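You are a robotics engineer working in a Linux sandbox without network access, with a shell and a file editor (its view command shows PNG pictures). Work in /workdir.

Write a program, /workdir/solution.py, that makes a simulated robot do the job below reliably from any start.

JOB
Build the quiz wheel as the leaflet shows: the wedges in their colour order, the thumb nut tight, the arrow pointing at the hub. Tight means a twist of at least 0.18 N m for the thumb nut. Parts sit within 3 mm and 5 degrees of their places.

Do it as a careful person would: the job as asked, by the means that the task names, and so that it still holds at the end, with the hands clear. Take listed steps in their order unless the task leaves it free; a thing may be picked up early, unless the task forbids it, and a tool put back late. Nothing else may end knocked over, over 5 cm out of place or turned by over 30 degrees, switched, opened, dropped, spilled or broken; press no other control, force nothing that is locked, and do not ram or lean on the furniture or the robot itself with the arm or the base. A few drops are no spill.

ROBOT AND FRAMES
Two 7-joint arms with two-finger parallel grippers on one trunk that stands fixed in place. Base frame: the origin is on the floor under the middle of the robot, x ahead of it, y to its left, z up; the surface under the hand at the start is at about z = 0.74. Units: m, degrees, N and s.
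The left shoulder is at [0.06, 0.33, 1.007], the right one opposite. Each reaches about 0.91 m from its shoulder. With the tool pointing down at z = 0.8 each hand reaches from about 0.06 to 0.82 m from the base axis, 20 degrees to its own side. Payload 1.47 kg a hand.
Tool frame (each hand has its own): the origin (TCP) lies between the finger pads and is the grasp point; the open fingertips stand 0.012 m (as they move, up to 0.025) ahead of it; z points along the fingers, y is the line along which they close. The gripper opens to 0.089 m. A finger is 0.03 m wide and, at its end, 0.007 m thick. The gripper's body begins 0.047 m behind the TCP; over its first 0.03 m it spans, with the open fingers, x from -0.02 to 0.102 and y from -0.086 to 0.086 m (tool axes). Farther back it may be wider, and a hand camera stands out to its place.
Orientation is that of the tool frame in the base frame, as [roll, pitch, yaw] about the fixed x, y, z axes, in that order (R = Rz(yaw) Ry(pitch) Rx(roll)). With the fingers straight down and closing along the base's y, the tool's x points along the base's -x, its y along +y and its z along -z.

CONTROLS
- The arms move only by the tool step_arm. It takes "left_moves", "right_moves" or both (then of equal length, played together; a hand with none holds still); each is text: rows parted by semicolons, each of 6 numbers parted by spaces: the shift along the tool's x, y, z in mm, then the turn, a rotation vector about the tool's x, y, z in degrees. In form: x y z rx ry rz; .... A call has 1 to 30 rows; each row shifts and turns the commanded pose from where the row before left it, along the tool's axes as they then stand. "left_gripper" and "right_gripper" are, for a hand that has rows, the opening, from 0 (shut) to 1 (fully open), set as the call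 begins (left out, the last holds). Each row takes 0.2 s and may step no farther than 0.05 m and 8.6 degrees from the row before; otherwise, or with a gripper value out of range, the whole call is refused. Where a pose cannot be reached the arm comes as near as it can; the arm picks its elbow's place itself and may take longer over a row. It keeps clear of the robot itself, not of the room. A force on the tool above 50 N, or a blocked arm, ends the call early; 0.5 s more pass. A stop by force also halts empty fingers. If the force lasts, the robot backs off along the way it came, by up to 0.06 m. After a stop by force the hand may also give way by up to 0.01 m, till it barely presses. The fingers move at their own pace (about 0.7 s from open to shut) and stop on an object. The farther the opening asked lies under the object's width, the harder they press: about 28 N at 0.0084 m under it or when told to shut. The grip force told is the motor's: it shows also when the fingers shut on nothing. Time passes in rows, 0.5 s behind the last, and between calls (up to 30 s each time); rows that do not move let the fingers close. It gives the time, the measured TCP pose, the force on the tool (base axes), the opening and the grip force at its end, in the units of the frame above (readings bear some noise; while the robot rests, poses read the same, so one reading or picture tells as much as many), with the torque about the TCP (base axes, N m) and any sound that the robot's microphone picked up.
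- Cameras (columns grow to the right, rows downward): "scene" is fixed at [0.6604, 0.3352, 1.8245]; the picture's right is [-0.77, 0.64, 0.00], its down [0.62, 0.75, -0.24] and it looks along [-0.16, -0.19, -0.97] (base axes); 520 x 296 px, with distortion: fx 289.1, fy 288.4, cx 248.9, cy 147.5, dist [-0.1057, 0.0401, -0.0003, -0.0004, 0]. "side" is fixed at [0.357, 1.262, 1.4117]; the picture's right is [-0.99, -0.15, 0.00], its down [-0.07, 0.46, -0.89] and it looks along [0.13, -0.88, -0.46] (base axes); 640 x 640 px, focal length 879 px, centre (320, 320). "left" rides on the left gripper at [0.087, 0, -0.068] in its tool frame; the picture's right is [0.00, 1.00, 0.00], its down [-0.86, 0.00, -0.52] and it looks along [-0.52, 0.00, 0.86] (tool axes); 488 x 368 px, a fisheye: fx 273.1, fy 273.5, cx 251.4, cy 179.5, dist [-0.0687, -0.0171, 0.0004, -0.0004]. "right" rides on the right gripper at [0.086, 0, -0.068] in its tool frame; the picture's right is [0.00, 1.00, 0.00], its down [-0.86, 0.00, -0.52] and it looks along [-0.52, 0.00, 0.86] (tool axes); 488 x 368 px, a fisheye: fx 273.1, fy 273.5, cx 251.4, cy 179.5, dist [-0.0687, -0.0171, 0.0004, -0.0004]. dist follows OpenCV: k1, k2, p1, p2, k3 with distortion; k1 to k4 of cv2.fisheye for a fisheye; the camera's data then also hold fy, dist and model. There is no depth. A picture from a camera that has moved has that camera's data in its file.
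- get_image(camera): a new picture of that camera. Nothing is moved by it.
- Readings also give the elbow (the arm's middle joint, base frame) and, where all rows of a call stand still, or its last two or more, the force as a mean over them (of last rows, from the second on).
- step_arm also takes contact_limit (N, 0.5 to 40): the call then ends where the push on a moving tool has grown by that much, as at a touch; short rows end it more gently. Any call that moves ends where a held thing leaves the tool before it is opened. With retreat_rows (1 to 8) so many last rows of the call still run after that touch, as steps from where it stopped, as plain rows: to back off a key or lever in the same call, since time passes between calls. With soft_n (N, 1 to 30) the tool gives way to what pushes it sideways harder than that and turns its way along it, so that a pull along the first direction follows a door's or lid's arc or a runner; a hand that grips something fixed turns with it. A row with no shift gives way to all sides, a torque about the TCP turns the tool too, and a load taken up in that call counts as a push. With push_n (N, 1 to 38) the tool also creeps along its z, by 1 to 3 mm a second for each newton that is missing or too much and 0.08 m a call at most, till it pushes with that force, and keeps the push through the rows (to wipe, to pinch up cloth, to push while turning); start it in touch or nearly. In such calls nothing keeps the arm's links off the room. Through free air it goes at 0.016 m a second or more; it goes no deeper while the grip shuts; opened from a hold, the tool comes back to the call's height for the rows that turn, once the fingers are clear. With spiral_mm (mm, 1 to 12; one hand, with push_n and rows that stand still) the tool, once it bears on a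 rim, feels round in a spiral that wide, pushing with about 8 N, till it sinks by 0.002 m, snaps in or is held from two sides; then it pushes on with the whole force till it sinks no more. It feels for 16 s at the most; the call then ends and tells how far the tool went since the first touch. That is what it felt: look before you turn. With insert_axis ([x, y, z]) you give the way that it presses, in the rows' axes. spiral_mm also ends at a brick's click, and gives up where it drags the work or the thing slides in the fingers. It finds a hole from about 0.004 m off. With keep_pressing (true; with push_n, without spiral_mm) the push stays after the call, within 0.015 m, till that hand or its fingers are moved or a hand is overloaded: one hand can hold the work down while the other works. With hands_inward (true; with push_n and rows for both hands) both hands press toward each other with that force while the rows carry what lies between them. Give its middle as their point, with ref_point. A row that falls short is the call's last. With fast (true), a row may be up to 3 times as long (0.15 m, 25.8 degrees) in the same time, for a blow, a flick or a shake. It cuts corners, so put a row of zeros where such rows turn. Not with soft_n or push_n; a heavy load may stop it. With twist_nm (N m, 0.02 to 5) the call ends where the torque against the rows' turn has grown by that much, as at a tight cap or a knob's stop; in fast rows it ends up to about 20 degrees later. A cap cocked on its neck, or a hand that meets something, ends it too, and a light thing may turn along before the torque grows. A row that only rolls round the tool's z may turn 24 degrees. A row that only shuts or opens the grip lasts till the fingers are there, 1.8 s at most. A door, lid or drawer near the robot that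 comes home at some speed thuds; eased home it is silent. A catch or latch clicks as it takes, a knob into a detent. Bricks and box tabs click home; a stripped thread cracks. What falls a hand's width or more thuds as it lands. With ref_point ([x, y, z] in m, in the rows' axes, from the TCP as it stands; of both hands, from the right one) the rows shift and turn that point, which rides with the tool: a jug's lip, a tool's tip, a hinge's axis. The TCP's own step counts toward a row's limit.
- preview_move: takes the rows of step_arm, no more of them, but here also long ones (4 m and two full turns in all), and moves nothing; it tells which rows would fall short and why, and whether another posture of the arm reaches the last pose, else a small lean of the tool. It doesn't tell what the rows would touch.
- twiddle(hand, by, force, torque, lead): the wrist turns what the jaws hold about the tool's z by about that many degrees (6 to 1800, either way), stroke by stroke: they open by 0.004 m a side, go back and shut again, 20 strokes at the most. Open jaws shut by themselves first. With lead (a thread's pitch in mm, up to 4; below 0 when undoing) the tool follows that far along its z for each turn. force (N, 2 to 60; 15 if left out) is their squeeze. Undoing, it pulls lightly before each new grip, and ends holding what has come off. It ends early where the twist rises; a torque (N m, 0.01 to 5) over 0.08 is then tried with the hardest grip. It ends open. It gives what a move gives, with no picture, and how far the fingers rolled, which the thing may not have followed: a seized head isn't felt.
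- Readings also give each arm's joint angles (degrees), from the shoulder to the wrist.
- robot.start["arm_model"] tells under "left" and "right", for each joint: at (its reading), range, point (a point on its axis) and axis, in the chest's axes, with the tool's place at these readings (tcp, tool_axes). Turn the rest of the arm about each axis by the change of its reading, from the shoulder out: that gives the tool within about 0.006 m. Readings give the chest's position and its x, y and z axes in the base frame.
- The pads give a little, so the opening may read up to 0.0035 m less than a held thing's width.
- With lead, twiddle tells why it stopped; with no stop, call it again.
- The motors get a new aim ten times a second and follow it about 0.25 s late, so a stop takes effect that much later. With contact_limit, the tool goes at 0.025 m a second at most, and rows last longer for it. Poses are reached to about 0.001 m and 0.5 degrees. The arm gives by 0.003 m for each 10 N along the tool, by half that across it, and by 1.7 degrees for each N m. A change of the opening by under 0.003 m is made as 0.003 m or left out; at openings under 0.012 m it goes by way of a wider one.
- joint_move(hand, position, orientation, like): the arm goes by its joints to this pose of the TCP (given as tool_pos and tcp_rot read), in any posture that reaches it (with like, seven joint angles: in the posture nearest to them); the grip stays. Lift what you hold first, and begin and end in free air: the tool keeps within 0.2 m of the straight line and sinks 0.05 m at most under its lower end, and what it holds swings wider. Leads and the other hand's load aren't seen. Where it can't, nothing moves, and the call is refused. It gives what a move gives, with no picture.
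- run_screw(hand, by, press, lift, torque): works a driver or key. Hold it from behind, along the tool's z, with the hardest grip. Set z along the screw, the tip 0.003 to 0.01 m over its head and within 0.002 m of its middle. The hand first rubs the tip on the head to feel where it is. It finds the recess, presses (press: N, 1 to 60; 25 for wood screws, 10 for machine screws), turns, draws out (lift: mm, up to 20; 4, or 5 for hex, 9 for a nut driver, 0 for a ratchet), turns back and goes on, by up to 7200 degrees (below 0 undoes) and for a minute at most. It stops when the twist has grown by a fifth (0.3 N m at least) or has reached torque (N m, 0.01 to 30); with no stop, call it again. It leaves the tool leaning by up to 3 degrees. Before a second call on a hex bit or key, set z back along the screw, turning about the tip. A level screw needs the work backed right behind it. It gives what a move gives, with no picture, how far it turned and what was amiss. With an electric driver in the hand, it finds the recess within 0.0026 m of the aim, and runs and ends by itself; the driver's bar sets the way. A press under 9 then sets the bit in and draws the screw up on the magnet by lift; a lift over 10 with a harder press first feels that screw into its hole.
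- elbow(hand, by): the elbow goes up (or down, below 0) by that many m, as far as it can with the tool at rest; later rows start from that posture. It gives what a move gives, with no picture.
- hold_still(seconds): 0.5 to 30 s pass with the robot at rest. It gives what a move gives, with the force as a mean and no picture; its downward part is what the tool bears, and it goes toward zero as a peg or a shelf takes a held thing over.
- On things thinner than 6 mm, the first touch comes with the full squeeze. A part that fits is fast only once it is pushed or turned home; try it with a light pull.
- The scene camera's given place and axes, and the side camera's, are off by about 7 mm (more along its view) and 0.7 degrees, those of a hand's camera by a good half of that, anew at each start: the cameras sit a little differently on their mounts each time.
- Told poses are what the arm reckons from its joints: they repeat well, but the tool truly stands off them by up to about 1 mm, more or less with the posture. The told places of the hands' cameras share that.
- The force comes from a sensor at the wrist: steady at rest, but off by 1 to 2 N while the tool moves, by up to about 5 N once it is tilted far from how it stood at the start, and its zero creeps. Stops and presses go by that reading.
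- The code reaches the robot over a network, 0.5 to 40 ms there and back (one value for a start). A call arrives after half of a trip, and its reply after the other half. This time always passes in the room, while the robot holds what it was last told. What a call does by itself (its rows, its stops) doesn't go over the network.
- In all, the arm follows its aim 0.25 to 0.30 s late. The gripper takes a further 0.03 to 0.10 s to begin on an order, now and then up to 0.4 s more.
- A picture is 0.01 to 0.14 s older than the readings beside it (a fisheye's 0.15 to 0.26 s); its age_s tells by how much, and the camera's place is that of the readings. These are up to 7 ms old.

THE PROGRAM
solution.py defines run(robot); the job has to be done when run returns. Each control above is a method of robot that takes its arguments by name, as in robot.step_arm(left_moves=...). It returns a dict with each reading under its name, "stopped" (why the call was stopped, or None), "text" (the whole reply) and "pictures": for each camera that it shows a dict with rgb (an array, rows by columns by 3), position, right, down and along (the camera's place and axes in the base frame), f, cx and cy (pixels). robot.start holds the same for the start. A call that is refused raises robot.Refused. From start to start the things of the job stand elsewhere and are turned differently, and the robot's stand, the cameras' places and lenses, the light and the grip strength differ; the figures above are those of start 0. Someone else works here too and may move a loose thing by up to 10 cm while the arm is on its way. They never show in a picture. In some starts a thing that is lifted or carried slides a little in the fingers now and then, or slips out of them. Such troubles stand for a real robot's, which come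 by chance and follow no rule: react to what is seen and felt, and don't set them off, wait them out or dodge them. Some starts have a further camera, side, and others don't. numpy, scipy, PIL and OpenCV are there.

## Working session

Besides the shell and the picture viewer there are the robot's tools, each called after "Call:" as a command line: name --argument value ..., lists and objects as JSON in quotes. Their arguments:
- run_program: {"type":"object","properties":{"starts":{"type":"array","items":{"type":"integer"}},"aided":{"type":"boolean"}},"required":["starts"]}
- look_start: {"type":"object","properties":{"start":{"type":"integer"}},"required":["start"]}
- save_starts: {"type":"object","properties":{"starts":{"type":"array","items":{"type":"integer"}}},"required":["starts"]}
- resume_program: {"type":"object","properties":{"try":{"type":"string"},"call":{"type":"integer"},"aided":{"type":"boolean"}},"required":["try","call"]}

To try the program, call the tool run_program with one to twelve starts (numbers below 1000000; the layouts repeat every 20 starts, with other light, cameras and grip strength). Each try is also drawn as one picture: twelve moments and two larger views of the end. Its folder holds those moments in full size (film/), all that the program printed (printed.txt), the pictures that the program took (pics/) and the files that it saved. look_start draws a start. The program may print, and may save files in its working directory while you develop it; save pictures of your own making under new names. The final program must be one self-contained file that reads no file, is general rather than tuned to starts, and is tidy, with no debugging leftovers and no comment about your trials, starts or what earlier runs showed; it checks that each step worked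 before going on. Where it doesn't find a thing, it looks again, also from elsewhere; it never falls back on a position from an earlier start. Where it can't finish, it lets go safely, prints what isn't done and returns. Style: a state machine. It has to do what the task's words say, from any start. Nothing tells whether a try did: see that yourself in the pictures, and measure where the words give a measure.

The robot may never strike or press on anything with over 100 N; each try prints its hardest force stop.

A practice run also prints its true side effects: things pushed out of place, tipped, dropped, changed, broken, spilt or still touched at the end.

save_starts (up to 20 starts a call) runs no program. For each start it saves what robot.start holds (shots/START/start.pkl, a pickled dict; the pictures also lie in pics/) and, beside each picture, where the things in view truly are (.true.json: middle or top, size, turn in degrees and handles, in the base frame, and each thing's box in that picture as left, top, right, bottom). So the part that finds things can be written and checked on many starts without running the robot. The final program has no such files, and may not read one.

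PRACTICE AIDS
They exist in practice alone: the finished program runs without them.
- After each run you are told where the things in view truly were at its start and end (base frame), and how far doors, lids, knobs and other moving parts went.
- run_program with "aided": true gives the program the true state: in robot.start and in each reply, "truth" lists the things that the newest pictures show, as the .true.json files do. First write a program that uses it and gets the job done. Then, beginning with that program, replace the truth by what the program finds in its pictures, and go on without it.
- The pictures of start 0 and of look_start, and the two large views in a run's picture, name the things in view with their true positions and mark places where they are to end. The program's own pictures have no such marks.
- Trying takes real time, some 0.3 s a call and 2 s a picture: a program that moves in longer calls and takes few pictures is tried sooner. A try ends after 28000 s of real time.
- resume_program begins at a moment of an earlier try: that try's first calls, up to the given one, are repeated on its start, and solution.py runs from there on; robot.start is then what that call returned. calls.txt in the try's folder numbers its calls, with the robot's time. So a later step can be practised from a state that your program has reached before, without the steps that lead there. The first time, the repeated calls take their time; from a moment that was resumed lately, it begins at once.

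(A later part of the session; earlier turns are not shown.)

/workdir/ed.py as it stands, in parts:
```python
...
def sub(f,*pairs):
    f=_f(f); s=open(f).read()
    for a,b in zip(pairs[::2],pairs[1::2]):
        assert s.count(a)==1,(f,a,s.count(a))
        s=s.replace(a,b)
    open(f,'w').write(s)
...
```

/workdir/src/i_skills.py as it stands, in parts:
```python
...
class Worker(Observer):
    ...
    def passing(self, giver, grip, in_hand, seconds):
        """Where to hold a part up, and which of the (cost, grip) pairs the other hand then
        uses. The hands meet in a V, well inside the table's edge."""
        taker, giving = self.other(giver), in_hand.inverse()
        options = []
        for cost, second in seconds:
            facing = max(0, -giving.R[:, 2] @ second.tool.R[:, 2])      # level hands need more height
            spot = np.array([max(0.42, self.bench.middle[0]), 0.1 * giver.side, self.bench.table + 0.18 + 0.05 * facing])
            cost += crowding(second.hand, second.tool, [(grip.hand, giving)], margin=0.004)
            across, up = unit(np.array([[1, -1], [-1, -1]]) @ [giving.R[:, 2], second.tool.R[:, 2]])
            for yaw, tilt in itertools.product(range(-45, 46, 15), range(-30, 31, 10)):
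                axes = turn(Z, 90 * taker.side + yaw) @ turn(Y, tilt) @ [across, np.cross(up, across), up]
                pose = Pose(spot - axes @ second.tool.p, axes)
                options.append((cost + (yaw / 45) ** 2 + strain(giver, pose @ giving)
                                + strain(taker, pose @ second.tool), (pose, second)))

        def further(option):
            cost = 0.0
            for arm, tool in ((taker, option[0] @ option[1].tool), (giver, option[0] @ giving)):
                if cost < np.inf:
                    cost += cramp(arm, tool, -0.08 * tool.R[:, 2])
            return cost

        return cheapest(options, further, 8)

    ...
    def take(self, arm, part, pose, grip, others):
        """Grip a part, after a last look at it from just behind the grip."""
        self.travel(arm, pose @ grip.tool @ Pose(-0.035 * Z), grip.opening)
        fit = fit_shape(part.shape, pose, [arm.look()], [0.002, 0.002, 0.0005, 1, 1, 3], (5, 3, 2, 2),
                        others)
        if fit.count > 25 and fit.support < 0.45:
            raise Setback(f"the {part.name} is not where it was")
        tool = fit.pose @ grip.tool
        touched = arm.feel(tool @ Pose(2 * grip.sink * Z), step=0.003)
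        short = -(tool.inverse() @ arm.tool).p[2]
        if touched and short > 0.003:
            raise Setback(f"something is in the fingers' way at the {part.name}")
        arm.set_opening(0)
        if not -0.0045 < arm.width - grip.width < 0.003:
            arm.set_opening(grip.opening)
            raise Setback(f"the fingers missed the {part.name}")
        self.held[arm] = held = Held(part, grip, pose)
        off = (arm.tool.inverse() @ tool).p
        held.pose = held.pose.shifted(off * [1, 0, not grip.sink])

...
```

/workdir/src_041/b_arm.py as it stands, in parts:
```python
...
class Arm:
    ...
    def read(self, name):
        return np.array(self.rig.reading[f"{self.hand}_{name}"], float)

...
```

```bash
cd /workdir && cat src/j_job.py && cat src/b_arm.py
```

```text
# ---------------------------------------------------------------- the job

class State(enum.Enum):
    SURVEY = "find the base and the parts"
    COLLAR = "put the collar on the axle"
    DISH = "put the dish on the axle"
    WEDGES = "lay the wedges in their colour order"
    DISC = "put the hub disc on"
    NUT = "start the thumb nut on its thread"
    TIGHTEN = "tighten the thumb nut"
    ARROW = "stand the arrow in its socket"
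    CHECK = "check the finished wheel"
    DONE = "done"


TRIES = 9                       # for each step
MOST_STEPS = 80                 # tries included
THREAD_PITCH = 1.25             # mm
REGRIP_COST = 12
TIGHT = 0.28                    # N m
NUT_SEAT = SHOULDER_HEIGHT + DISC_HEIGHT
WEDGE_ENTRY = Pose([0.025, 0, 0.0065])      # from its place, out and up onto the dish's rim
ARROW_PLACE = Pose([SOCKET_DISTANCE, 0, -SOCKET_DEPTH], turn(Z, 180))


def on_axle(height):
    """The places of a round part on the axle, at every turn."""
    return [Pose(height * Z, turn(Z, yaw)) for yaw in range(0, 360, 20)]


class Job(Worker):
    """The leaflet's steps. Each does its work, checks it and gives the next state."""

    def survey(self):
        bench = self.bench
        bench.bases.clear()
        for arm in (self.left, self.right):
            arm.swing_to(self.rest_pose(arm))
        for arm in (self.right, self.left):
            self.rest(self.other(arm))
            self.learn_base(arm)
            if arm is self.right:
                bench.middle = bench.bases[arm](np.r_[BASE_OUTLINE.mean(0), -BASE_HEIGHT])
            self.overlook(self.search_spots(arm.side)[0],
                          [part for part in self.parts.values() if part.is_wedge == (arm is self.left)])
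            if bench.board:
                bench.middle[:2] = np.clip(bench.middle[:2], bench.board.p[:2] + [-0.04, 0.26],
                                           bench.board.p[:2] + [0.03, 0.32])
        return State.COLLAR

    def height_on_axle(self, arm, height, force):
        """How far above that height the topmost part on the axle stands, felt on both sides of the axle."""
        self.look_at_base(arm)
        return self.feel_top(arm, self.bench.bases[arm](height * Z), 0.019, force)

    def mount(self, name, seat, height, rim):
        """Slide a part down the axle, then press on it and feel that it is at its height.
        One that leaves the fingers right over the axle may well have fallen into place."""
        bench, part = self.bench, self.parts[name]
        arm = self.fetch_for(part, on_axle(seat))
        try:
            self.join(arm, on_axle(seat), STUD_HEIGHT, rim)
            self.let_go(arm)
        except Setback:
            if self.held[arm] or flat_distance(arm.tool.p, bench.bases[arm].p) > 0.015:
                raise
        bench.built[part] = Pose(seat * Z)
        bench.fallen.pop(part, None)
        if abs(self.height_on_axle(arm, seat + height, 8)) > 0.003:
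            del bench.built[part]
            bench.fallen[part] = bench.bases[arm](-BASE_HEIGHT * Z)
            raise Setback(f"the {name} is not seated")

    def collar(self):
        self.mount("collar", 0, COLLAR_HEIGHT, SHOULDER_HEIGHT)
        return State.DISH

    def dish(self):
        self.mount("dish", COLLAR_HEIGHT, HUB_HEIGHT, SHOULDER_HEIGHT)
        return State.WEDGES

    def slide_in(self, arm, slot):
        """A wedge slides in on the dish's rim, parting its neighbours, up to the hub. There it goes down."""
        inward = -(self.bench.bases[arm] @ slot).R[:, 0]
        self.hover(arm, slot @ WEDGE_ENTRY, 0.014)
        arm.settle(self.tool_for(arm, slot @ WEDGE_ENTRY, 0.009))
        arm.feel(arm.aim.shifted(-0.0105 * Z), step=0.0012)
        arm.feel(arm.aim.shifted((WEDGE_ENTRY.p[0] + 0.003) * inward), step=0.0008)
        arm.feel(arm.aim.shifted(-0.016 * Z), step=0.0012)
        self.check_hold(arm)
        if self.held_place(arm).p[2] > slot.p[2] + 0.0025:
            raise Setback(f"the {self.held[arm].part.name} does not go into the dish")
        arm.go(arm.aim.shifted(0.0025 * Z))     # or the opening fingertips would drag it along
        self.let_go(arm, 0.035)

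    def wedges(self):
        """Lay the next wedge and see that it is in its place. If it looks tilted, feel its outer end."""
        bench = self.bench
        number = next((k for k in range(len(WEDGE_ORDER)) if k not in bench.wheel), None)
        if number is None:
            return State.CHECK if self.parts["disc"] in bench.built else State.DISC
        part, slot = self.parts[f"{WEDGE_ORDER[number]} wedge"], bench.slot(number)
        arm = self.fetch_for(part, [slot @ WEDGE_ENTRY])
        self.slide_in(arm, slot)
        bench.wheel[number] = slot
        views = [arm.look(), self.look_at_base(arm)]
        if number not in bench.wheel:
            raise Setback(f"the {part.name} is not in its place")
        place = bench.wheel.pop(number)
        flat = bench.bases[arm] @ place
        fit = fit_shape(laid_wedge(number), flat, views, [0.002, 0.002, 0.002, 4, 4, 3],
                        (5, 3, 2, 2), bench.assembly(arm))
        tilted = (part.shape.corners(fit.pose) - part.shape.corners(flat))[:, 2].max() > 0.003
        if tilted and self.feel_top(arm, flat([0.03, 0, WEDGE_HEIGHT]), 0, 3, arm.roll(views[0].tool)) > 0.001:
            bench.loose[part].insert(0, fit.pose)
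            raise Setback(f"the {part.name} does not lie flat in the dish")
        bench.wheel[number] = place
        return State.WEDGES

    def disc(self):
        self.mount("disc", SHOULDER_HEIGHT, DISC_HEIGHT, STUD_HEIGHT)
        return State.NUT

    def roll_nut(self, arm, degrees, rows, **options):
        """Turn the hand about the axle, the way that tightens."""
        axis = arm.tool.inverse()(self.bench.bases[arm](STUD_HEIGHT * Z))
        stopped = arm.step([f"0 0 0 0 0 {degrees / rows:.3f}"] * rows,
                           ref_point=(axis * [1, 1, 0]).tolist(), **options)
        arm.resync()
        return stopped

    def nut(self):
        """Set the nut on the stud and turn it under a light push, till a light pull finds it caught."""
        part = self.parts["nut"]
        arm = self.fetch_for(part, on_axle(STUD_HEIGHT))
        place = self.aim_at(arm, on_axle(STUD_HEIGHT), STUD_HEIGHT)
        for shift in (0, 0.0015, -0.0015):
            arm.settle(self.tool_for(arm, place, 0.004) @ Pose(shift * X))
            arm.feel(arm.aim.shifted(-0.01 * Z), force=3, step=0.001)
            arm.press_down(4)
            self.roll_nut(arm, 120, 15, push_n=4)
            self.check_hold(arm)
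            arm.go(arm.aim.shifted(0.0012 * Z))
            if arm.feel(arm.aim.shifted(0.005 * Z), force=3.5, step=0.001):
                self.let_go(arm)
                self.bench.built[part] = Pose((STUD_HEIGHT - 0.002) * Z)
                return State.TIGHTEN
        raise Setback("the nut does not catch the thread")

    def tighten(self):
        """Run the nut down, try its twist with the hardest grip, and feel that it is at its height."""
        part, arm = self.parts["nut"], self.arm_at_base()
        rise = self.height_on_axle(arm, NUT_SEAT + NUT_HEIGHT, 3)
        if rise < -0.004:
            del self.bench.built[part]
            return State.NUT
        spot, grip = self.bench.bases[arm](NUT_SEAT * Z + rise * Z), part.grips[0]
        tool = Pose(spot + (0.007 + finger_tip(grip.width)) * Z, hand_axes(arm.bearing(spot)))
        arm.go(arm.aim.shifted(0.006 * Z))
        arm.set_opening(grip.opening)
        arm.settle(tool.shifted(0.016 * Z))
        arm.feel(arm.aim.shifted(-0.016 * Z))
        for _ in range(3):
            if self.rig.call("twiddle", hand=arm.hand, by=1440, lead=THREAD_PITCH, torque=TIGHT):
                break
        arm.resync()
        arm.set_opening(0)
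        tight = "torque" in self.roll_nut(arm, 20, 8, twist_nm=TIGHT - 0.02)
        arm.set_opening(grip.opening)
        arm.go(arm.aim.shifted(0.02 * Z))
        if not tight:
            raise Setback("the nut is not tight yet")
        if self.height_on_axle(arm, NUT_SEAT + NUT_HEIGHT, 3) > 0.003:
            raise Setback("the nut is tight before it is down on the hub disc")
        self.bench.built[part] = Pose(NUT_SEAT * Z)
        return State.ARROW

    def arrow(self):
        """The arrow goes in held by its head; one that lies is taken by its post and passed."""
        part = self.parts["arrow"]
        arm = self.fetch_for(part, [ARROW_PLACE], REGRIP_COST)
        self.join(arm, [ARROW_PLACE], 0, 0)
        arm.press_down(15)
        self.check_hold(arm)
        self.let_go(arm)
        self.bench.built[part] = ARROW_PLACE
        return State.CHECK

    def check(self):
        """Look the finished wheel over, and go back to a step whose part is out of place."""
        part, arm = self.parts["arrow"], self.arm_at_base()
        self.look_at_base(arm)
        if len(self.bench.wheel) < len(WEDGE_ORDER):
            return State.WEDGES
        place = self.bench.bases[arm] @ ARROW_PLACE
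        views = self.look_twice(arm, place(HEAD_BOTTOM * Z), NEAR, 50 * arm.side)
        others = [thing for thing in self.bench.assembly(arm) if thing[0] is not ARROW]
        fit = fit_shape(ARROW, place, views, loose(0.003, 4), others=others)
        astray = np.linalg.norm(fit.pose(HEAD_BOTTOM * Z) - place(HEAD_BOTTOM * Z))
        if fit.support < 0.6 or astray > 0.0045 or place.gap(fit.pose)[1] > 6:
            del self.bench.built[part]
            self.bench.loose[part].insert(0, fit.pose)
            return State.ARROW
        return State.DONE

    def recover(self, setbacks):
        """Get the hands up and look at the base afresh. A part that keeps failing is laid down
        for a new grip."""
        for arm in self.held:
            arm.resync()
            arm.go(self.raised(arm, arm.aim))
        for arm, held in self.held.items():
            if held and setbacks % 3 == 0:
                self.set_down(arm)
        if len(self.bench.bases) == 2:
            arm = self.right if self.held[self.left] else self.left
            self.rest(self.other(arm))
            self.look_at_base(arm)

    def withdraw(self):
        """Lay down what the hands still hold, and take them clear of the work."""
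        for arm in self.held:
            try:
                arm.resync()
                if self.held[arm]:
                    self.set_down(arm)
                self.rest(arm)
            except Setback as setback:
                print(f"The {arm.hand} hand could not withdraw: {setback}.")

    def work(self, state=State.SURVEY):
        setbacks = 0
        for _ in range(MOST_STEPS):
            if state is State.DONE or setbacks == TRIES:
                break
            try:
                if setbacks:
                    self.recover(setbacks)
                state, setbacks = getattr(self, state.name.lower())(), 0
            except (Setback, ValueError) as setback:
                setbacks += 1
                print(f"Setback while trying to {state.value}: {setback}.")
        self.withdraw()
        undone = list(State)[list(State).index(state):-1]
        print("Not done: " + "; ".join(step.value for step in undone) if undone else "The wheel is built.")


def run(robot):
    Job(robot).work()


# ---------------------------------------------------------------- the arms

class Setback(Exception):
    """A step did not work out; the state machine may try it again."""


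FULL_OPENING = 0.089
STILL = "0 0 0 0 0 0"
FELL_SHORT = "the arm fell short"
DOWN = np.diag([1.0, -1.0, -1.0])
CAMERA_PLACE = np.array([0.087, 0.0, -0.068])
LINE_OF_SIGHT = turn(Y, -24) @ Z        # clear of the fingers, near the picture's middle


def hand_axes(yaw, lean=0.0):
    """Fingers down with the camera toward yaw; lean swings the fingertips that way too."""
    return turn(Z, yaw) @ DOWN @ turn(Y, lean)


class Rig:
    """The robot and its newest readings."""

    def __init__(self, robot):
        self.robot, self.reading = robot, robot.start

    def call(self, control, **arguments):
        try:
            self.reading = getattr(self.robot, control)(**arguments)
        except self.robot.Refused as refusal:
            raise Setback(f"{control} was refused: {refusal}") from refusal
        return self.reading.get("stopped") or ""


class Arm:
    """One arm: its kinematics, its moves and its camera."""

    def __init__(self, rig, hand):
        self.rig, self.hand, self.camera = rig, hand, Camera()
        start = rig.robot.start
        model = start["arm_model"][hand]
        chest = Pose(start["chest position"], np.array(start["chest axes"]).T)
        self.zero, self.limits = np.array(model["at"]), np.array(model["range"])
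        self.pivots = chest(model["point"])
        self.axes = unit(np.array(model["axis"]) @ chest.R.T)
        self.zero_tool = chest @ Pose(model["tcp"], np.array(model["tool_axes"]).T)
        self.shoulder = self.pivots[0]
        self.side = np.sign(self.shoulder[1])
        self.resync()

    def read(self, name):
        return np.array(self.rig.reading[f"{self.hand}_{name}"], float)

    @property
    def tool(self):
        axes = Rotation.from_euler("xyz", self.read("tcp_rot"), degrees=True).as_matrix()
        return Pose(self.read("tool_pos"), axes)

    @property
    def width(self):
        return float(self.read("grip_width"))

    @property
    def swivel(self):
        """How far the elbow has swung aside, in degrees."""
        return abs(self.read("joint angles")[2])

    def bearing(self, point):
        return heading(np.asarray(point) - self.shoulder)

    def forward(self, joints):
        link, pivots, axes = Pose(), [], []
        for pivot, axis, change in zip(self.pivots, self.axes, joints - self.zero):
            pivots.append(link(pivot))
            axes.append(link.R @ axis)
            rotation = turn(axis, change)
            link = link @ Pose(pivot - rotation @ pivot, rotation)
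        return link @ self.zero_tool, np.array(pivots), np.array(axes)

    def posture(self, goal):
        """Elbow-up joint angles for a tool pose, or None if it is out of easy reach."""
        first = -self.side * self.bearing(goal.p)
        joints = np.array([first, 10, 5, 110, 0, 60, self.side * self.roll(goal)], float)
        low, high = self.limits.T.copy()
        low[3], low[6], high[6] = 32, -400, 400
        for count in range(60):
            tool, pivots, axes = self.forward(joints)
            error = np.r_[goal.p - tool.p, 0.3 * spin_of(goal.R @ tool.R.T)]
            if np.linalg.norm(error) < 5e-4 and count > 5:
                easy = abs(joints[2]) < 75 and joints[5] > 15 and abs(joints[6]) < 155
                return joints if easy else None
            jacobian = np.vstack([np.cross(axes, tool.p - pivots).T, 0.3 * axes.T])
            if joints[3] >= high[3] and count > 5:
                jacobian[:, 3] = 0
            inverse = jacobian.T @ np.linalg.inv(jacobian @ jacobian.T + 1e-4 * np.eye(6))
            step = np.degrees(inverse @ error)
            joints = np.clip(joints + step * min(1, 20 / np.abs(step).max()), low, high)
        return None

    def roll(self, pose):
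        """How far the camera is turned from pointing away from the shoulder."""
        upright = align(pose.R[:, 2], -Z) @ pose.R
        return wrap(heading(upright[:, 0]) - self.bearing(pose.p))

    def line(self, start, goal, step):
        """Poses along a straight line, rolling the way round that the last joint allows."""
        leans = [spin_of(align(-Z, pose.R[:, 2])) for pose in (start, goal)]
        yaws = [self.bearing(pose.p) + self.roll(pose) for pose in (start, goal)]
        if start.gap(goal)[1] < 20:
            yaws[1] = yaws[0] + wrap(yaws[1] - yaws[0])
        degrees = abs(yaws[1] - yaws[0]) + np.degrees(np.linalg.norm(leans[1] - leans[0]))
        count = int(max(1, np.ceil(start.gap(goal)[0] / step), np.ceil(degrees / 8)))
        return [Pose(start.p + s * (goal.p - start.p),
                     spin(leans[0] + s * (leans[1] - leans[0]))
                     @ hand_axes(yaws[0] + s * (yaws[1] - yaws[0])))
                for s in np.arange(1, count + 1) / count]

    def vantage(self, spot, distance, roll=0.0, lean=0.0):
        """A pose from which the camera sees the spot from that distance. The hand tilts in
        toward the shoulder or out as it must, to stay within reach."""
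        bearing, inward = self.bearing(spot), 30 * ramp(flat_distance(spot, self.shoulder), 0.40, 0.18)
        for tilt in sorted(range(-40, 41, 5), key=abs):
            axes = turn(along(bearing + 90), inward + tilt) @ hand_axes(bearing + roll, lean)
            pose = Pose(spot - axes @ (CAMERA_PLACE + distance * LINE_OF_SIGHT), axes)
            if self.posture(pose) is not None:
                return pose
        raise Setback(f"the {self.hand} hand cannot look at {np.round(spot, 2)}")

    def resync(self):
        """Take the measured pose for the commanded one."""
        self.aim, self.samples = self.tool, 1

    def step(self, rows, opening=None, **options):
        arguments = {f"{self.hand}_moves": ";".join(rows), **options}
        if opening is not None:
            arguments[f"{self.hand}_gripper"] = float(np.clip(opening / FULL_OPENING, 0, 1))
        return self.rig.call("step_arm", **arguments)

    def follow(self, poses, opening=None, **options):
        """Go through the poses. Gives the reason if the robot stopped on the way."""
        for first in range(0, len(poses), 28):
            rows = []
            for pose in poses[first:first + 28]:
                move = self.aim.inverse() @ pose
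                rows.append(" ".join(f"{value:.4f}" for value in
                                     np.r_[move.p * 1000, np.degrees(spin_of(move.R))]))
                self.aim = pose
            stopped = self.step(rows + [STILL], opening, **options)
            distance, angle = self.aim.gap(self.tool)
            if stopped or distance > 0.004 or angle > 2.5:
                self.resync()
                return stopped or FELL_SHORT
            if distance > 0.0015:
                self.samples = 0
            if np.linalg.norm(self.read("force")) < 4:
                self.samples = min(self.samples + 1, 5)
                self.aim = self.aim.toward(self.tool, 1 / self.samples)
        return ""

    def route(self, goals, step):
        """Poses along straight lines from goal to goal."""
        poses = [self.aim]
        for goal in goals:
            if goal is goals[-1] or max(poses[-1].gap(goal)) > 1e-5:
                poses += self.line(poses[-1], goal, step)
        return poses[1:]

    def go(self, *goals, opening=None, step=0.035):
        """Move through free air. An arm that only fell short gets a second try."""
        stopped = self.follow(self.route(goals, step), opening)
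        if stopped == FELL_SHORT and self.aim.gap(goals[-1])[0] < 0.02:
            stopped = self.follow(self.route(goals[-1:], step))
        if stopped:
            raise Setback(f"{self.hand} hand: {stopped}")

    def settle(self, goal):
        """Go to a nearby pose, and make up for what the arm lands off it."""
        self.go(goal, step=0.01)
        for _ in range(2):
            if flat_distance(self.tool.p, goal.p) > 0.0003:
                self.go(self.aim.shifted((goal.p - self.tool.p) * [1, 1, 0]))

    def feel(self, *goals, force=4, step=0.002):
        """Move slowly till the hand meets something; tells whether it did."""
        return bool(self.follow(self.route(goals, step), contact_limit=force))

    def press_down(self, force, **options):
        self.step([STILL] * (2 + force // 5), push_n=force, insert_axis=(self.aim.R.T @ -Z).tolist(), **options)
        self.resync()

    def set_opening(self, opening):
        self.step([STILL] * 3, opening)

    def swing_to(self, goal):
        """Go by the joints, high above the table, into the elbow-up posture."""
        orientation = Rotation.from_matrix(goal.R).as_euler("xyz", degrees=True)
        stopped = self.rig.call("joint_move", hand=self.hand, position=goal.p.tolist(),
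                                orientation=orientation.tolist(),
                                like=self.posture(goal).tolist())
        self.resync()
        if stopped:
            raise Setback(f"{self.hand} arm: {stopped}")

    def look(self):
        self.rig.call("hold_still", seconds=0.5)
        picture = self.rig.robot.get_image(camera=self.hand)["pictures"][self.hand]
        return View(picture, self.camera, self.tool, self.width)
```

```bash
cd /workdir && cat src/g_plan.py src/h_bench.py src/e_parts.py; cat build.sh dev_hook.py dev_run.py; cat sm.py
```

```text
# ---------------------------------------------------------------- choosing a grip

@functools.lru_cache(maxsize=None)
def hand_shape(width, opening):
    """The room that a hand sweeps as its fingers close from opening to width."""
    inner, outer, tip = width / 2, opening / 2, finger_tip(width)
    fingers = [(0.012, 0.007, 0.0, 0.003), (0.015, 0.008, 0.003, 0.019), (0.017, 0.016, 0.019, 0.048)]
    prisms = [Prism(rectangle(-x, x, *sorted((side * inner, side * (outer + thick)))),
                    tip - back, tip - front, step=0.005)
              for x, thick, front, back in fingers for side in (-1, 1)]
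    body = [(rectangle(-0.020, 0.020, -outer - 0.04, outer + 0.04), -0.077, tip - 0.048),
            (rectangle(0.020, 0.108, -0.025, 0.025), -0.16, -0.047),
            (rectangle(-0.048, 0.048, -0.06, 0.06), -0.25, -0.077)]
    return Shape(prisms + [Prism(*block, step=0.015) for block in body], None, None)


def clearance(shape, pose, other, other_pose):
    """Roughly the least distance between two shapes; negative where they overlap."""
    least = 0.03
    for a, b, relation in ((shape, other, other_pose.inverse() @ pose),
                           (other, shape, pose.inverse() @ other_pose)):
        points = relation(a.cloud)
        for solid in b.solids:
            low, high = solid.corners.min(0) - 0.03, solid.corners.max(0) + 0.03
            near = points[((points > low) & (points < high)).all(1)]
            if len(near):
                least = min(least, -solid.depth(near).max())
    return least


def crowding(hand, tool, obstacles, margin=0.0):
    """A cost for how near the hand comes to the obstacles; inf if it would touch one. The
    leaflet's place is only roughly known, so its room is costly rather than barred."""
    cost = 0.0
    for shape, pose in obstacles:
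        gap = clearance(hand, tool, shape, pose) - margin
        if shape is LEAFLET:
            cost += 200 * max(0, 0.005 - gap)
        elif gap < 0.0004:
            return np.inf
        else:
            cost += 1.5 * ramp(gap, 0.005, 0.0) ** 2
    return cost


def strain(arm, tool):
    """A cost for leaning the hand, and for turning it near the last joint's limit."""
    return (angle_between(tool.R[:, 2], -Z) / 30) ** 2 + (arm.roll(tool) / 130) ** 4


def cramp(arm, tool, away):
    """A cost for a folded elbow or a straight wrist, at a pose and so far away from it; inf if
    either is out of reach."""
    cost = 0.0
    for pose in (tool, tool.shifted(away)):
        joints = arm.posture(pose)
        if joints is None:
            return np.inf
        cost += 2 * ramp(joints[3], 168, 180) + ramp(joints[5], 35, 15)
    return cost


def cheapest(options, further_cost, patience=30):
    """The best of (cost, option) pairs and its cost, after adding a cost that is slow to find.
    The search ends after so many options that are possible at all."""
    best, least = None, np.inf
    for cost, option in sorted(options, key=lambda pair: pair[0]):
        if cost >= least or patience == 0:
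            break
        total = cost + further_cost(option)
        patience -= total < np.inf
        if total < least:
            best, least = option, total
    return best, least


class Grip:
    """A way to take a part: the fingertips' pose in the part's frame, and the widths. The
    hand may sink on from there till the fingertips rest on the part, and the closing pads
    may twist the part about its z. in_hand is its pose in the tool frame after that. Its kind
    tells what it is good for: "placing" the part, "passing" it to the other hand or "moving" it."""

    def __init__(self, tips, width, slack, cost, kind="placing", sink=0.0, twist=0):
        self.tool = tips @ Pose(-finger_tip(width) * Z)
        self.in_hand = (self.tool @ Pose(sink * Z)).inverse() @ Pose(R=turn(Z, twist))
        self.width, self.opening, self.kind, self.sink = width, width + 2 * slack, kind, sink
        self.cost = cost + (0.007 - slack) * 200

    @property
    def hand(self):
        return hand_shape(self.width, self.opening)

    def fouls(self, shape):
        """Whether the hand would meet the part itself anywhere but at the pads."""
        return any(clearance(hand_shape(width, self.opening), self.tool, shape, Pose()) < least
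                   for width, least in ((self.width + 0.003, -0.001), (self.opening, 0.0012)))


def round_grips(width, heights, lean=0):
    """Grips across something round, with the fingertips near the first height if they can."""
    grips = []
    for yaw, pitch, height, slack in itertools.product(
            range(0, 360, 15), range(-lean, lean + 1, 12), heights, (0.007, 0.0035)):
        aside = 0.005 * np.sign(pitch) * along(yaw)
        lift = 0.008 * np.sin(np.radians(abs(pitch)))
        grips.append(Grip(Pose(aside + (height + lift) * Z, hand_axes(yaw, pitch)), width, slack,
                          (pitch / 18) ** 2 + 0.5 * (pitch != 0) + 600 * abs(height - heights[0])))
    return grips


def knob_grips():
    """Grips on a wedge's knob, best upright and with the camera over the wedge."""
    return [Grip(Pose((WEDGE_HEIGHT + 0.0025 + abs(pitch) / 4500) * Z, hand_axes(yaw, pitch)), 0.013, slack,
                 (yaw / 75) ** 4 + abs(pitch) / 3, sink=0.0025)
            for yaw in range(-120, 121, 10) for pitch in (0, -15, 15) for slack in (0.007, 0.0035)]


def end_grips():
    """Grips on the nose and the rim of a wedge that lies on its knob, which leave that free."""
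    nose, rim = wedge_outline()[:, 0].min(), wedge_outline()[:, 0].max()
    return [Grip(Pose([(nose + rim) / 2, 0, depth], turn(X, pitch) @ turn(Z, flip)) @ Pose(aside * X),
                 rim - nose, slack, (pitch / 20) ** 2 + (0.008 - depth) * 500 + abs(aside) * 200, "passing")
            for pitch, flip, depth, aside, slack in itertools.product(
                (-55, -40, -25, -10, 10, 25, 40, 55), (-90, 90), (0.008, 0.006, 0.0045, 0.003),
                (0, -0.006, 0.006), (0.007, 0.0035))]


def head_grips():
    """Grips on the two parallel flanks of the arrow's head."""
    middle = np.array([-0.001, 0, HEAD_BOTTOM + 0.006])
    return [Grip(Pose(middle, hand_axes(yaw, pitch)) @ Pose(0.012 * Z), 0.028, slack, (pitch / 40) ** 2)
            for yaw in (0, 180) for pitch in range(-40, 41, 10) for slack in (0.007, 0.0035)]


def post_grips():
    """Grips across the arrow's post, which leave the head free for the other hand."""
    grips = []
    for side, roll, pitch, flip, height, depth, slack in itertools.product(
            range(0, 360, 90), (-20, -10, 0, 10, 20), range(-45, 31, 15), (0, 180),
            (0.005, 0.012, 0.021, 0.030), (0.006, 0.003, 0.0005), (0.007, 0.0035)):
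        axes = turn(Z, side + roll) @ turn(Y, 90 - pitch) @ turn(Z, flip)
        cost = (roll / 16) ** 2 + (pitch / 40) ** 2 + abs(height - 0.021) * 40 + (0.006 - depth) * 400
        grips.append(Grip(Pose(height * Z, axes) @ Pose(depth * Z), 0.012, slack, cost, "passing", twist=roll))
    return grips


def moving_grips():
    """Grips on the two faces of the arrow's point, or on its foot and head, good only for
    moving it out of a tight spot."""
    pinches = [([x, 0, HEAD_BOTTOM + 0.006], 0.012, 5 + x * 50) for x in (0.023, 0.028)]
    pinches.append(([0, 0, ARROW_HEIGHT / 2], ARROW_HEIGHT, 6))
    return [Grip(Pose(middle, turn(Z, side) @ turn(X, 90) @ turn(Z, flip)) @ Pose(depth * Z),
                 width, slack, cost - depth * 200, "moving")
            for (middle, width, cost), side, flip, depth, slack in itertools.product(
                pinches, range(0, 360, 15), (0, 180), (0.006, 0.002), (0.007, 0.0035))]


# ---------------------------------------------------------------- what is on the table

class Part:
    """A kind of part: its shape, its finder, the support that a close look has to give it,
    and the ways to grip it."""

    def __init__(self, name, shape, find, sure, grips):
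        self.name, self.shape, self.find, self.sure, self.grips = name, shape, find, sure, grips
        self.is_wedge = shape in WEDGES.values()
        if self.is_wedge:       # its flanks take on the tint of its neighbours in the dish
            tinted = {"red": "reddish", "yellow": "yellowish"}
            self.as_held = shape.using("outline", colour=tinted.get(shape.colour))
        else:                   # the rings' edges are bevelled
            self.as_held = shape.using("all", trim=0.0004 * (shape in (COLLAR, DISC, NUT)))


class Held:
    """The part in a hand, with its pose in the tool frame and the pose it was taken from."""

    def __init__(self, part, grip, origin):
        self.part, self.grip, self.pose, self.origin = part, grip, grip.in_hand, origin

    def fingers(self, tool):
        """The hand, as something that hides the part from the other hand's camera."""
        return [(hand_shape(self.grip.width, self.grip.width), tool)]


class Bench:
    """What is known about the table. Each arm keeps its own pose of the base, as the two
    reckon their places a little differently; assembled parts are kept relative to it."""

    SLAB = Shape([Prism(rectangle(-1, 1, -1, 1), -0.3, 0, step=9)], None, None)

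    def __init__(self):
        self.table, self.middle, self.board = 0.74, None, None
        self.bases = {}     # arm: the base's pose
        self.loose = {}     # part: the poses in which such parts lie about
        self.fallen = {}    # part: the spot over which it left the fingers
        self.built = {}     # part: its place on the base
        self.wheel = {}     # number in the colour order: that wedge's place on the base

    def move_base(self, arm, pose):
        move = (pose @ self.bases[arm].inverse()).levelled()
        move.p[2] = 0
        self.bases = {each: (move @ base).levelled() for each, base in self.bases.items()}

    def assembly(self, arm):
        placed = ([(part.shape, place) for part, place in self.built.items()]
                  + [(wedge(number), place) for number, place in self.wheel.items()])
        return [(shape, self.bases[arm] @ place) for shape, place in placed]

    def landmark(self):
        """The base, with the dish if that is on it."""
        dish = [(DISH.using("top"), place) for part, place in self.built.items() if part.shape is DISH]
        return Group([(BASE.using("all"), Pose())] + dish)

    def slot(self, number):
        """The place for a wedge: the free arc is shared among those that are still to come."""
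        angle = 45 * (number + 1)
        if self.wheel:
            back = next(k for k in range(1, 9) if (number - k) % 8 in self.wheel)
            ahead = next(k for k in range(1, 9) if (number + k) % 8 in self.wheel)
            first, last = (heading(self.wheel[k % 8](0.02 * X)) for k in (number - back, number + ahead))
            angle = first + back * (45 + wrap(last - first - 45 * (back + ahead)) / (back + ahead))
        return Pose(R=turn(Z, angle)) @ Pose([KNOB_RADIUS, 0, COLLAR_HEIGHT + DISH_FLOOR])

    def holder(self):
        return [(HOLDER, self.board @ HOLDER_PLACE)] if self.board else []

    def lying(self, skip=None):
        return [(part.shape, pose) for part, poses in self.loose.items()
                for pose in poses if pose is not skip]

    def fixtures(self):
        """The table, and the leaflet that leans back just behind the middle of the work."""
        return [(self.SLAB, Pose(self.table * Z)), (LEAFLET, Pose(self.middle + 0.17 * X, turn(Y, -59)))]

    def obstacles(self, arm):
        things = self.fixtures() + [(BASE, self.bases[arm])]
        if self.board:
            things += [(BOARD, self.board), (PEGS, self.board)] + self.holder()
        return things + self.assembly(arm)

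    def grounded(self, shape, pose):
        """The pose, raised a little if it would have the part sunk in the table or the board."""
        ground = self.fixtures()[:1] + [(BOARD, self.board)] * bool(self.board)
        for rise in np.arange(0, 0.0031, 0.0005):
            if all(clearance(shape, pose.shifted(rise * Z), *thing) > -0.0005 for thing in ground):
                return pose.shifted(rise * Z)
        return pose

    def is_built(self, arm, part, pose):
        return any(shape is part.shape and np.linalg.norm(where.p - pose.p) < 0.012
                   for shape, where in self.assembly(arm))


def catalogue(bench):
    """The parts by name."""
    def rings(shape):
        return lambda views: find_rings(views, bench.table, shape)

    def wedges(colour):
        return lambda views: find_wedges(views, bench.table, WEDGES[colour])

    def arrow(views):
        return find_arrow(views, bench.table,
                          bench.holder() + [thing for thing in bench.lying() if thing[0] is NUT])

    def dish(views):
        return find_dish(views, bench.table)

    parts = [Part("collar", COLLAR, rings(COLLAR), 0.65, round_grips(0.030, (0.002, 0.005), 48)),
             Part("dish", DISH, dish, 0.7, round_grips(0.040, (0.012,))),
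             Part("disc", DISC, rings(DISC), 0.55, round_grips(0.046, (0.0016, 0.004), 36)),
             Part("nut", NUT, rings(NUT), 0.7, round_grips(0.0315, (0.005, 0.008))),
             Part("arrow", ARROW, arrow, 0.72, head_grips() + post_grips() + moving_grips())]
    parts += [Part(f"{colour} wedge", WEDGES[colour], wedges(colour), 0.72, knob_grips() + end_grips())
              for colour in WEDGES]
    return {part.name: part for part in parts}


# ---------------------------------------------------------------- the parts

def ring(radius, bore, height, colour, edges):
    """A ring whose origin is the middle of its underside."""
    return Shape([Prism(circle(radius, 40), 0, height), Prism(circle(bore, 20), 0, height, hole=True)],
                 colour, edges)


def wedge_outline():
    inner, outer, gap, half = 0.021, 0.095, 0.00038, np.radians(22.5)
    arc = np.linspace(-1, 1, 9) * (half - np.arcsin(gap / outer))
    y = inner * np.tan(half) - gap / np.cos(half)
    outline = np.vstack([[inner, -y], outer * np.c_[np.cos(arc), np.sin(arc)], [inner, y]])
    return outline - [KNOB_RADIUS, 0]


WEDGE_ORDER = ("green", "red", "yellow", "blue") * 2    # anticlockwise, from the arrow's left

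BASE_HEIGHT = 0.022
SHOULDER_HEIGHT, STUD_HEIGHT = 0.0425, 0.0615           # of the axle, above the base
SOCKET_DISTANCE, SOCKET_DEPTH = 0.122, 0.017
BOARD_HEIGHT = 0.012
COLLAR_HEIGHT, DISC_HEIGHT, NUT_HEIGHT = 0.012, 0.009, 0.016
DISH_FLOOR, DISH_RIM, HUB_HEIGHT = 0.005, 0.012, 0.030
KNOB_RADIUS = 0.0495                                    # from the axle to a seated wedge's knob
WEDGE_HEIGHT, KNOB_HEIGHT = 0.010, 0.026
HEAD_BOTTOM, ARROW_HEIGHT = 0.0623, 0.074

# The base's origin is at the axle's foot, with x toward the socket.
BASE_OUTLINE = rectangle(-0.115, 0.145, -0.085, 0.085)
BASE = Shape([Prism(BASE_OUTLINE, -BASE_HEIGHT, 0, step=0.004),
              Prism(rectangle(-0.006, 0.006, -0.006, 0.006) + [SOCKET_DISTANCE, 0], -0.01, 0,
                    hole=True)],
             "wood", "top", caps=[Prism(circle(0.007, 12), 0, STUD_HEIGHT)])
# The parts board's origin is the middle of its top; its pegs and holder stand along -x.
BOARD_OUTLINE = rectangle(-0.150, 0.150, -0.152, 0.152)
BOARD = Shape([Prism(BOARD_OUTLINE, -BOARD_HEIGHT, 0, step=0.006)], "wood", "top")
PEGS = Shape([Prism(circle(0.003, 8) + [-0.118, y], 0, 0.006) for y in (0.110, 0.040, -0.030)],
             "wood", "top")
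HOLDER_PLACE = Pose([-0.118, -0.115, 0.024])
HOLDER = Shape([Prism(rectangle(-0.014, 0.014, -0.014, 0.014), -0.024, 0),
                Prism(rectangle(-0.0063, 0.0063, -0.0063, 0.0063), -0.02, 0, hole=True)], "wood", "top")
# The leaflet's origin is the middle of its lower edge, with x up its face.
LEAFLET = Shape([Prism(rectangle(0, 0.32, -0.3, 0.3), -0.1, 0, step=0.02)], None, None)
COLLAR = ring(0.015, 0.0073, COLLAR_HEIGHT, "pale", "top")
DISC = ring(0.0229, 0.0046, DISC_HEIGHT, "steel", "top")
NUT = Shape([Prism(circle(0.0156, 40), 0.004, NUT_HEIGHT),
             Prism(circle(0.004, 16), 0, NUT_HEIGHT, hole=True)], "orange", "all")
DISH = Shape([Prism(circle(0.0998, 120), 0, DISH_RIM, step=0.005)], "black", "outline",
             caps=[Prism(circle(0.020, 20), 0, HUB_HEIGHT)])
# A wedge's origin is under its knob, with x toward its rim.
WEDGES = {colour: Shape([Prism(wedge_outline(), 0, WEDGE_HEIGHT, step=0.0025)], colour, "outline",
                        caps=[Prism(circle(0.0068, 12), WEDGE_HEIGHT, KNOB_HEIGHT)])
          for colour in WEDGE_ORDER}
WEDGE_OVER = Pose(WEDGE_HEIGHT * Z, turn(X, 180))       # turned over within its own outline
# The arrow's origin is the foot of its post, with x toward its point.
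HEAD_OUTLINE = np.array([[-7, -13.6], [6.5, -13.6], [41.4, 0], [6.5, 13.6], [-7, 13.6]]) / 1000
ARROW = Shape([Prism(rectangle(-0.006, 0.006, -0.006, 0.006), 0, HEAD_BOTTOM),
               Prism(HEAD_OUTLINE, HEAD_BOTTOM, ARROW_HEIGHT)], "orange", "outline")


def wedge(number):
    return WEDGES[WEDGE_ORDER[number]]


def laid_wedge(number):
    """A wedge as it shows in the dish, where even a colour paled by glare tells it from the rest."""
    return wedge(number).using("top", colour=f"faint {WEDGE_ORDER[number]}")
#!/bin/sh
# build.sh [extra dev files]
cat src/[a-z]_*.py "$@" > solution.py && python3 -m py_compile solution.py && wc -l solution.py


import pickle as _pk, time as _time, traceback as _tb
np.set_printoptions(precision=2,suppress=True,linewidth=200)
_VERB=0; _LOG=[]; _TAG=['']; _TXT=[]; _N=[0]
def _say(*a): _TXT.append(' '.join(str(x) for x in a))
def _mm(p): return np.round(np.array(p)*1000,1)
def _ps(p): return '%s yaw %.1f tilt %.1f'%(_mm(p.p),p.yaw,p.tilt) if p is not None else None
def _dev_look(self):
    self.rig.call("hold_still", seconds=0.5)
    r=self.rig.robot.get_image(camera=self.hand); _N[0]+=1
    _LOG.append((_TAG[0],self.hand,r,{k:v for k,v in self.rig.reading.items() if k not in('text','truth')},self.camera.error.copy(),self.camera.gain.copy()))
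    v=View(r["pictures"][self.hand], self.camera, self.tool, self.width); v.index=len(_LOG)-1
    _say('   look #%d'%v.index,self.hand)
    return v
Arm.look=_dev_look
_call=Rig.call
def _dev_call(self,control,**a):
    s=_call(self,control,**a); _N[0]+=1; r=self.reading
    special=s or control not in('step_arm','hold_still') or any(k in a for k in('push_n','twist_nm')) or a.get('contact_limit',6)!=6
    if special:
        h=a.get('hand') or ('left' if 'left_moves' in a else 'right')
        _say('   call',_N[0],control,h,{k:v for k,v in a.items() if not k.endswith('moves') and k not in('insert_axis','like','position','orientation','hand')},'->',s.replace('the force on the tool changed by as much as was asked','touch').split('; the commanded')[0].replace('stopped in ','').replace(' hand)',')'),_mm(r[h+'_tool_pos']),'F',r[h+'_force'],'T',r[h+'_ft_torque'],'w',r[h+'_grip_width'],'t',r['time_s'])
        extra=[l for l in r['text'].split('\n') if l and not l.startswith(('left_','right_','left joints','right joints','chest','time_s','truth','stopped'))]
        if extra and (control=='twiddle' or 'push_n' in a or s): _say('      text:',' / '.join(extra)[:400])
    return s
Rig.call=_dev_call
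_fit=fit_shape
_SH0={id(BASE):'base',id(COLLAR):'collar',id(DISC):'disc',id(NUT):'nut',id(DISH):'dish',id(ARROW):'arrow',**{id(v):k for k,v in WEDGES.items()}}
_FITS=[]
_SH={id(s.prisms):_SH0[id(s)] for s in (BASE,COLLAR,DISC,NUT,DISH,ARROW,*WEDGES.values())}
def _nm(s): return _SH.get(id(s.prisms)) if isinstance(s,Shape) else 'group%d'%len(s.members)
def fit_shape(shape,guess,views,*a,**k):
    f=_fit(shape,guess,views,*a,**k)
    import sys as _s
    who=_s._getframe(1).f_code.co_name
    if not who.startswith(('find_','<','track')):
        d=guess.inverse()@f.pose
        if who=='fit_built': who=_s._getframe(2).f_code.co_name
        if who not in('follow_wheel','review') or f.support<0.75: _say('   fit',who,_nm(shape),'sup %.2f n%d'%(f.support,f.count),'moved',_mm(f.pose.p-guess.p),np.degrees(spin_of(f.pose.R@guess.R.T)).round(1))
        for m,p in shape.members: _FITS.append((who,_SH.get(id(m.prisms)),[v.index for v in views],(guess@p).p,(guess@p).R,(f.pose@p).p,(f.pose@p).R,m.edges))
    return f
_track=track
def track(shape,guesses,view,*a,**k):
    import sys as _s
    f=_track(shape,guesses,view,*a,**k); who=_s._getframe(1).f_code.co_name; guess=guesses[0]
    if who!='follow_wheel' or f.support<0.75: _say('   fit',who,_nm(shape) if who!='measure_held' else _SH[id(shape.members[0][0].prisms)],'sup %.2f n%d'%(f.support,f.count),'moved',_mm(f.pose.p-guess.p),np.degrees(spin_of(f.pose.R@guess.R.T)).round(1))
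    for m,p in shape.members: _FITS.append((who,_SH.get(id(m.prisms)),[view.index],(guess@p).p,(guess@p).R,(f.pose@p).p,(f.pose@p).R,m.edges))
    return f
_follow=Arm.follow
def _dev_follow(self,poses,*a,**k):
    s=_follow(self,poses,*a,**k)
    if s==FELL_SHORT:
        r=self.rig.reading; _say('   SHORT call',_N[0],self.hand,len(poses),'from',_ps(poses[0]),'goal',_ps(poses[-1]),'at',_ps(self.tool),'joints',r[self.hand+'_joint angles'],'F',r[self.hand+'_force'],' / '.join(l for l in r['text'].split('\n') if l and not l.startswith(('left_','right_','left joints','right joints','chest','time_s','truth','stopped')))[:300])
    return s
Arm.follow=_dev_follow
_cal=calibrate
def calibrate(camera,*a):
    r=_cal(camera,*a); _say('   calibrate sup %.2f'%r[1],_mm(camera.error)); return r
def _wrap(cls,name,show=None):
    f=getattr(cls,name)
    def g(self,*a,**k):
        t=_time.process_time(); _TAG[0]=name
        try: r=f(self,*a,**k)
        except Setback as e: _say(' ',name,'SETBACK',e); raise
        if name!='follow_wheel' or self.bench.wheel: _say(' ',name,'call',_N[0],'cpu %.1f'%(_time.process_time()-t),show(self,r,*a) if show else '')
        return r
    setattr(cls,name,g)
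_wrap(Observer,'learn_base',lambda s,r,a:(a.hand,_ps(s.bench.bases[a])))
_wrap(Observer,'overlook',lambda s,r,spot,parts,*a:(_mm(spot).round(),_ps(s.bench.board),{p.name:[_mm(x.p).round() for x in s.bench.loose[p]] for p in parts}))
_wrap(Observer,'look_closely',lambda s,r,p,*a:(p.name,r and _ps(r[1])))
_wrap(Worker,'plan_grip',lambda s,g,a,p,pose,q:(g.kind,'cost %.1f lean %.0f roll %.0f open %.0f'%(g.cost,180-(pose@g.tool).tilt,a.roll(pose@g.tool),g.opening*1000),'twist %.0f'%Pose(R=g.tool.R@g.in_hand.R).yaw,'tips',_mm(g.tool(finger_tip(g.width)*Z))))
_wrap(Worker,'take',lambda s,r,a,p,pose,g,*x:(p.name,a.width,_mm(s.held[a].pose.p-g.in_hand.p)))
def _hp(s,r,a,v):
    h=s.held[a]; n=h.grip.in_hand; _FITS.append(('held',_SH[id(h.part.shape.prisms)],[v.index],(a.tool@n).p,(a.tool@n).R,(a.tool@h.pose).p,(a.tool@h.pose).R,'all'))
    return _mm(h.pose.p-n.p),np.degrees(spin_of(h.pose.R@n.R.T)).round(1),a.width
_wrap(Worker,'measure_held',_hp)
_wrap(Observer,'follow_wheel',lambda s,r,*a:{k:'%.1f/%.1f'%(wrap(heading(p(0.02*X))-45*(k+1)),wrap(p.yaw-heading(p.p))) for k,p in sorted(s.bench.wheel.items())})
_wrap(Observer,'feel_top',lambda s,r,*a:_mm(r))
_so=Arm.set_opening
def _set_opening(self,o):
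    _so(self,o)
    if o==0: _say('   shut',self.width,_mm(self.tool.p),'F',self.read('force'),'T',self.read('ft_torque'))
Arm.set_opening=_set_opening
_lg=Worker.let_go
def _let_go(self,arm,*a):
    _say('  let_go',self.held[arm].part.name,_ps(self.held_place(arm)),'F',arm.read('force'),'call',_N[0]); _lg(self,arm,*a)
Worker.let_go=_let_go
_SNAP={}
def _pp(p): return None if p is None else (p.p.tolist(),p.R.tolist())
def _snap(j,state):
    b=j.bench
    _SNAP[_N[0]]=dict(fallen={k.name:v.tolist() for k,v in b.fallen.items()},state=state,table=float(b.table),middle=None if b.middle is None else b.middle.tolist(),board=_pp(b.board),bases={a.hand:_pp(p) for a,p in b.bases.items()},loose={k.name:[_pp(p) for p in v] for k,v in b.loose.items()},built=[(k.name,_pp(p)) for k,p in b.built.items()]+[(k,_pp(p)) for k,p in b.wheel.items()],
      arms={a.hand:(a.camera.error.tolist(),a.camera.gain.tolist(),_pp(a.aim),h and (h.part.name,h.part.grips.index(h.grip),_pp(h.pose),_pp(h.origin))) for a,h in j.held.items()},start={k:v for k,v in _START[0].items() if k in('arm_model','chest position','chest axes')},n=_N[0])
_START=[None]
def _restore(robot,s):
    for k,v in s['start'].items(): robot.start[k]=v
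    _START[0]=robot.start; j=Job(robot); b=j.bench; P=lambda q:q and Pose(*q); _N[0]=s['n']
    b.fallen={j.parts[k]:np.array(v) for k,v in s.get('fallen',{}).items()}
    b.table=s['table']; b.middle=np.array(s['middle']); b.board=P(s['board']); b.bases={getattr(j,h):P(p) for h,p in s['bases'].items()}
    b.loose={j.parts[k]:[P(p) for p in v] for k,v in s['loose'].items()}; b.built={j.parts[k]:P(p) for k,p in s['built'] if k in('collar','dish','disc','nut','arrow')}; b.wheel={(k if isinstance(k,int) else i-2):P(p) for i,(k,p) in enumerate(s['built']) if k not in('collar','dish','disc','nut','arrow')}
    for h,(e,g,aim,held) in s['arms'].items():
        a=getattr(j,h); a.camera.error=np.array(e); a.camera.gain=np.array(g); a.aim=P(aim); a.samples=3
        if held:
            p=j.parts[held[0]]; j.held[a]=Held(p,p.grips[held[1]],P(held[3])); j.held[a].pose=P(held[2])
    return j
def _state(name):
    f=getattr(Job,name.lower())
    def g(self):
        _snap(self,name); _say('STATE',name,'call',_N[0],'t',self.rig.reading['time_s'])
        try: return f(self)
        except Setback as e: _say('SETBACK',name,e); raise
    setattr(Job,name.lower(),g)
for _s in State:
    if _s is not State.DONE: _state(_s.name)
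def _dump():
    _pk.dump(_LOG,open('log.pkl','wb')); _pk.dump(_FITS,open('fits.pkl','wb')); _pk.dump(_SNAP,open('snap.pkl','wb')); open('trace.txt','w').write('\n'.join(_TXT)+'\n')


def run(robot):
    _START[0]=robot.start
    try:
        Job(robot).work()
    except Exception as e:
        _say(_tb.format_exc()); print(repr(e))
    finally:
        _dump()
# sm.py RUNPREFIX : short summary of traces
import sys,glob,re
for run in sorted(glob.glob('runs/%s*'%sys.argv[1]),key=lambda r:int(r.split('start')[1])):
    try: L=open(run+'/trace.txt').read().replace('array','').replace('np.float64','').split('\n')
    except: continue
    out=[]; st=''; ov=0; lc=0
    for l in L:
        if l.startswith('STATE'): st=l.split()[1][:3]
        elif l.startswith('SETBACK'): out.append('!%s:%s'%(st,' '.join(l.split()[2:])[:46]))
        elif 'spiral_mm' in l: out.append('spiral@'+st)
        elif l.startswith('  feel_top'): out.append('%s%s'%(st,l.split()[-1]))
        elif 'fit check' in l: out.append('chk '+' '.join(l.split()[3:]).replace('moved ',''))
        elif "'contact_limit': 3.5" in l: out.append('pull:'+('Y' if 'touch' in l else 'N'))
        elif 'twist_nm' in l: out.append('T'+re.search(r'T \[.*?, .*?, (.*?)\]',l).group(1))
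        elif 'fingers rolled' in l: out.append('r'+re.search(r'rolled: (-?\d+)',l).group(1))
        elif l.startswith('  overlook'): ov+=1
        elif l.startswith('  look_closely') and 'None' in l: lc+=1
        elif 'Traceback' in l: out.append('CRASH')
        elif l.startswith('  measure_held'):
            m=re.findall(r'\[(.*?)\]',l); v=[float(x) for x in m[0].split(',')]; a=[float(x) for x in m[-1].split(',')]
            if max(map(abs,v))>3 or max(map(abs,a))>5: out.append('slid@%s%s%s'%(st,v,a))
        elif 'fit measure_held' in l and float(l.split()[4])<0.55 and int(l.split()[5][1:])>45: out.append('lo@%s%s'%(l.split()[2],l.split()[4]))
    print(run[5:],'ov%d lc%d'%(ov,lc),' '.join(out)[:900])
```

```bash
cd /workdir && sed -i 's/if not -0.0045 < arm.width - grip.width < 0.003:/if abs(arm.width - grip.width) > 0.0045:/' src/i_skills.py && grep -n "abs(arm.width - grip.width)" src/i_skills.py && awk 'length>115{print FILENAME": "FNR": "length}' src/*.py
```

```text
326:        if abs(arm.width - grip.width) > 0.0045:
src/i_skills.py: 273: 121
```

```bash
cd /workdir && cat ed.py && python3 - <<'E'
exec(open('ed.py').read())
sub('i_skills','''            spot = np.array([max(0.42, self.bench.middle[0]), 0.1 * giver.side, self.bench.table + 0.18 + 0.05 * facing])
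''','''            spot = np.r_[max(0.42, self.bench.middle[0]), 0.1 * giver.side,
                         self.bench.table + 0.18 + 0.05 * facing]
''')
E
./build.sh dev_hook.py dev_run.py && rm -rf src_044 && cp -r src src_044
```

```text
import os
def _f(f): return '/workdir/'+(f if '.' in f else 'src/%s.py'%f)
def sub(f,*pairs):
    f=_f(f); s=open(f).read()
    for a,b in zip(pairs[::2],pairs[1::2]):
        assert s.count(a)==1,(f,a,s.count(a))
        s=s.replace(a,b)
    open(f,'w').write(s)
def between(f,a,b,new):
    f=_f(f); s=open(f).read(); i=s.index(a); j=s.index(b,i) if b else len(s)
    open(f,'w').write(s[:i]+new+s[j:])
2125 solution.py
```

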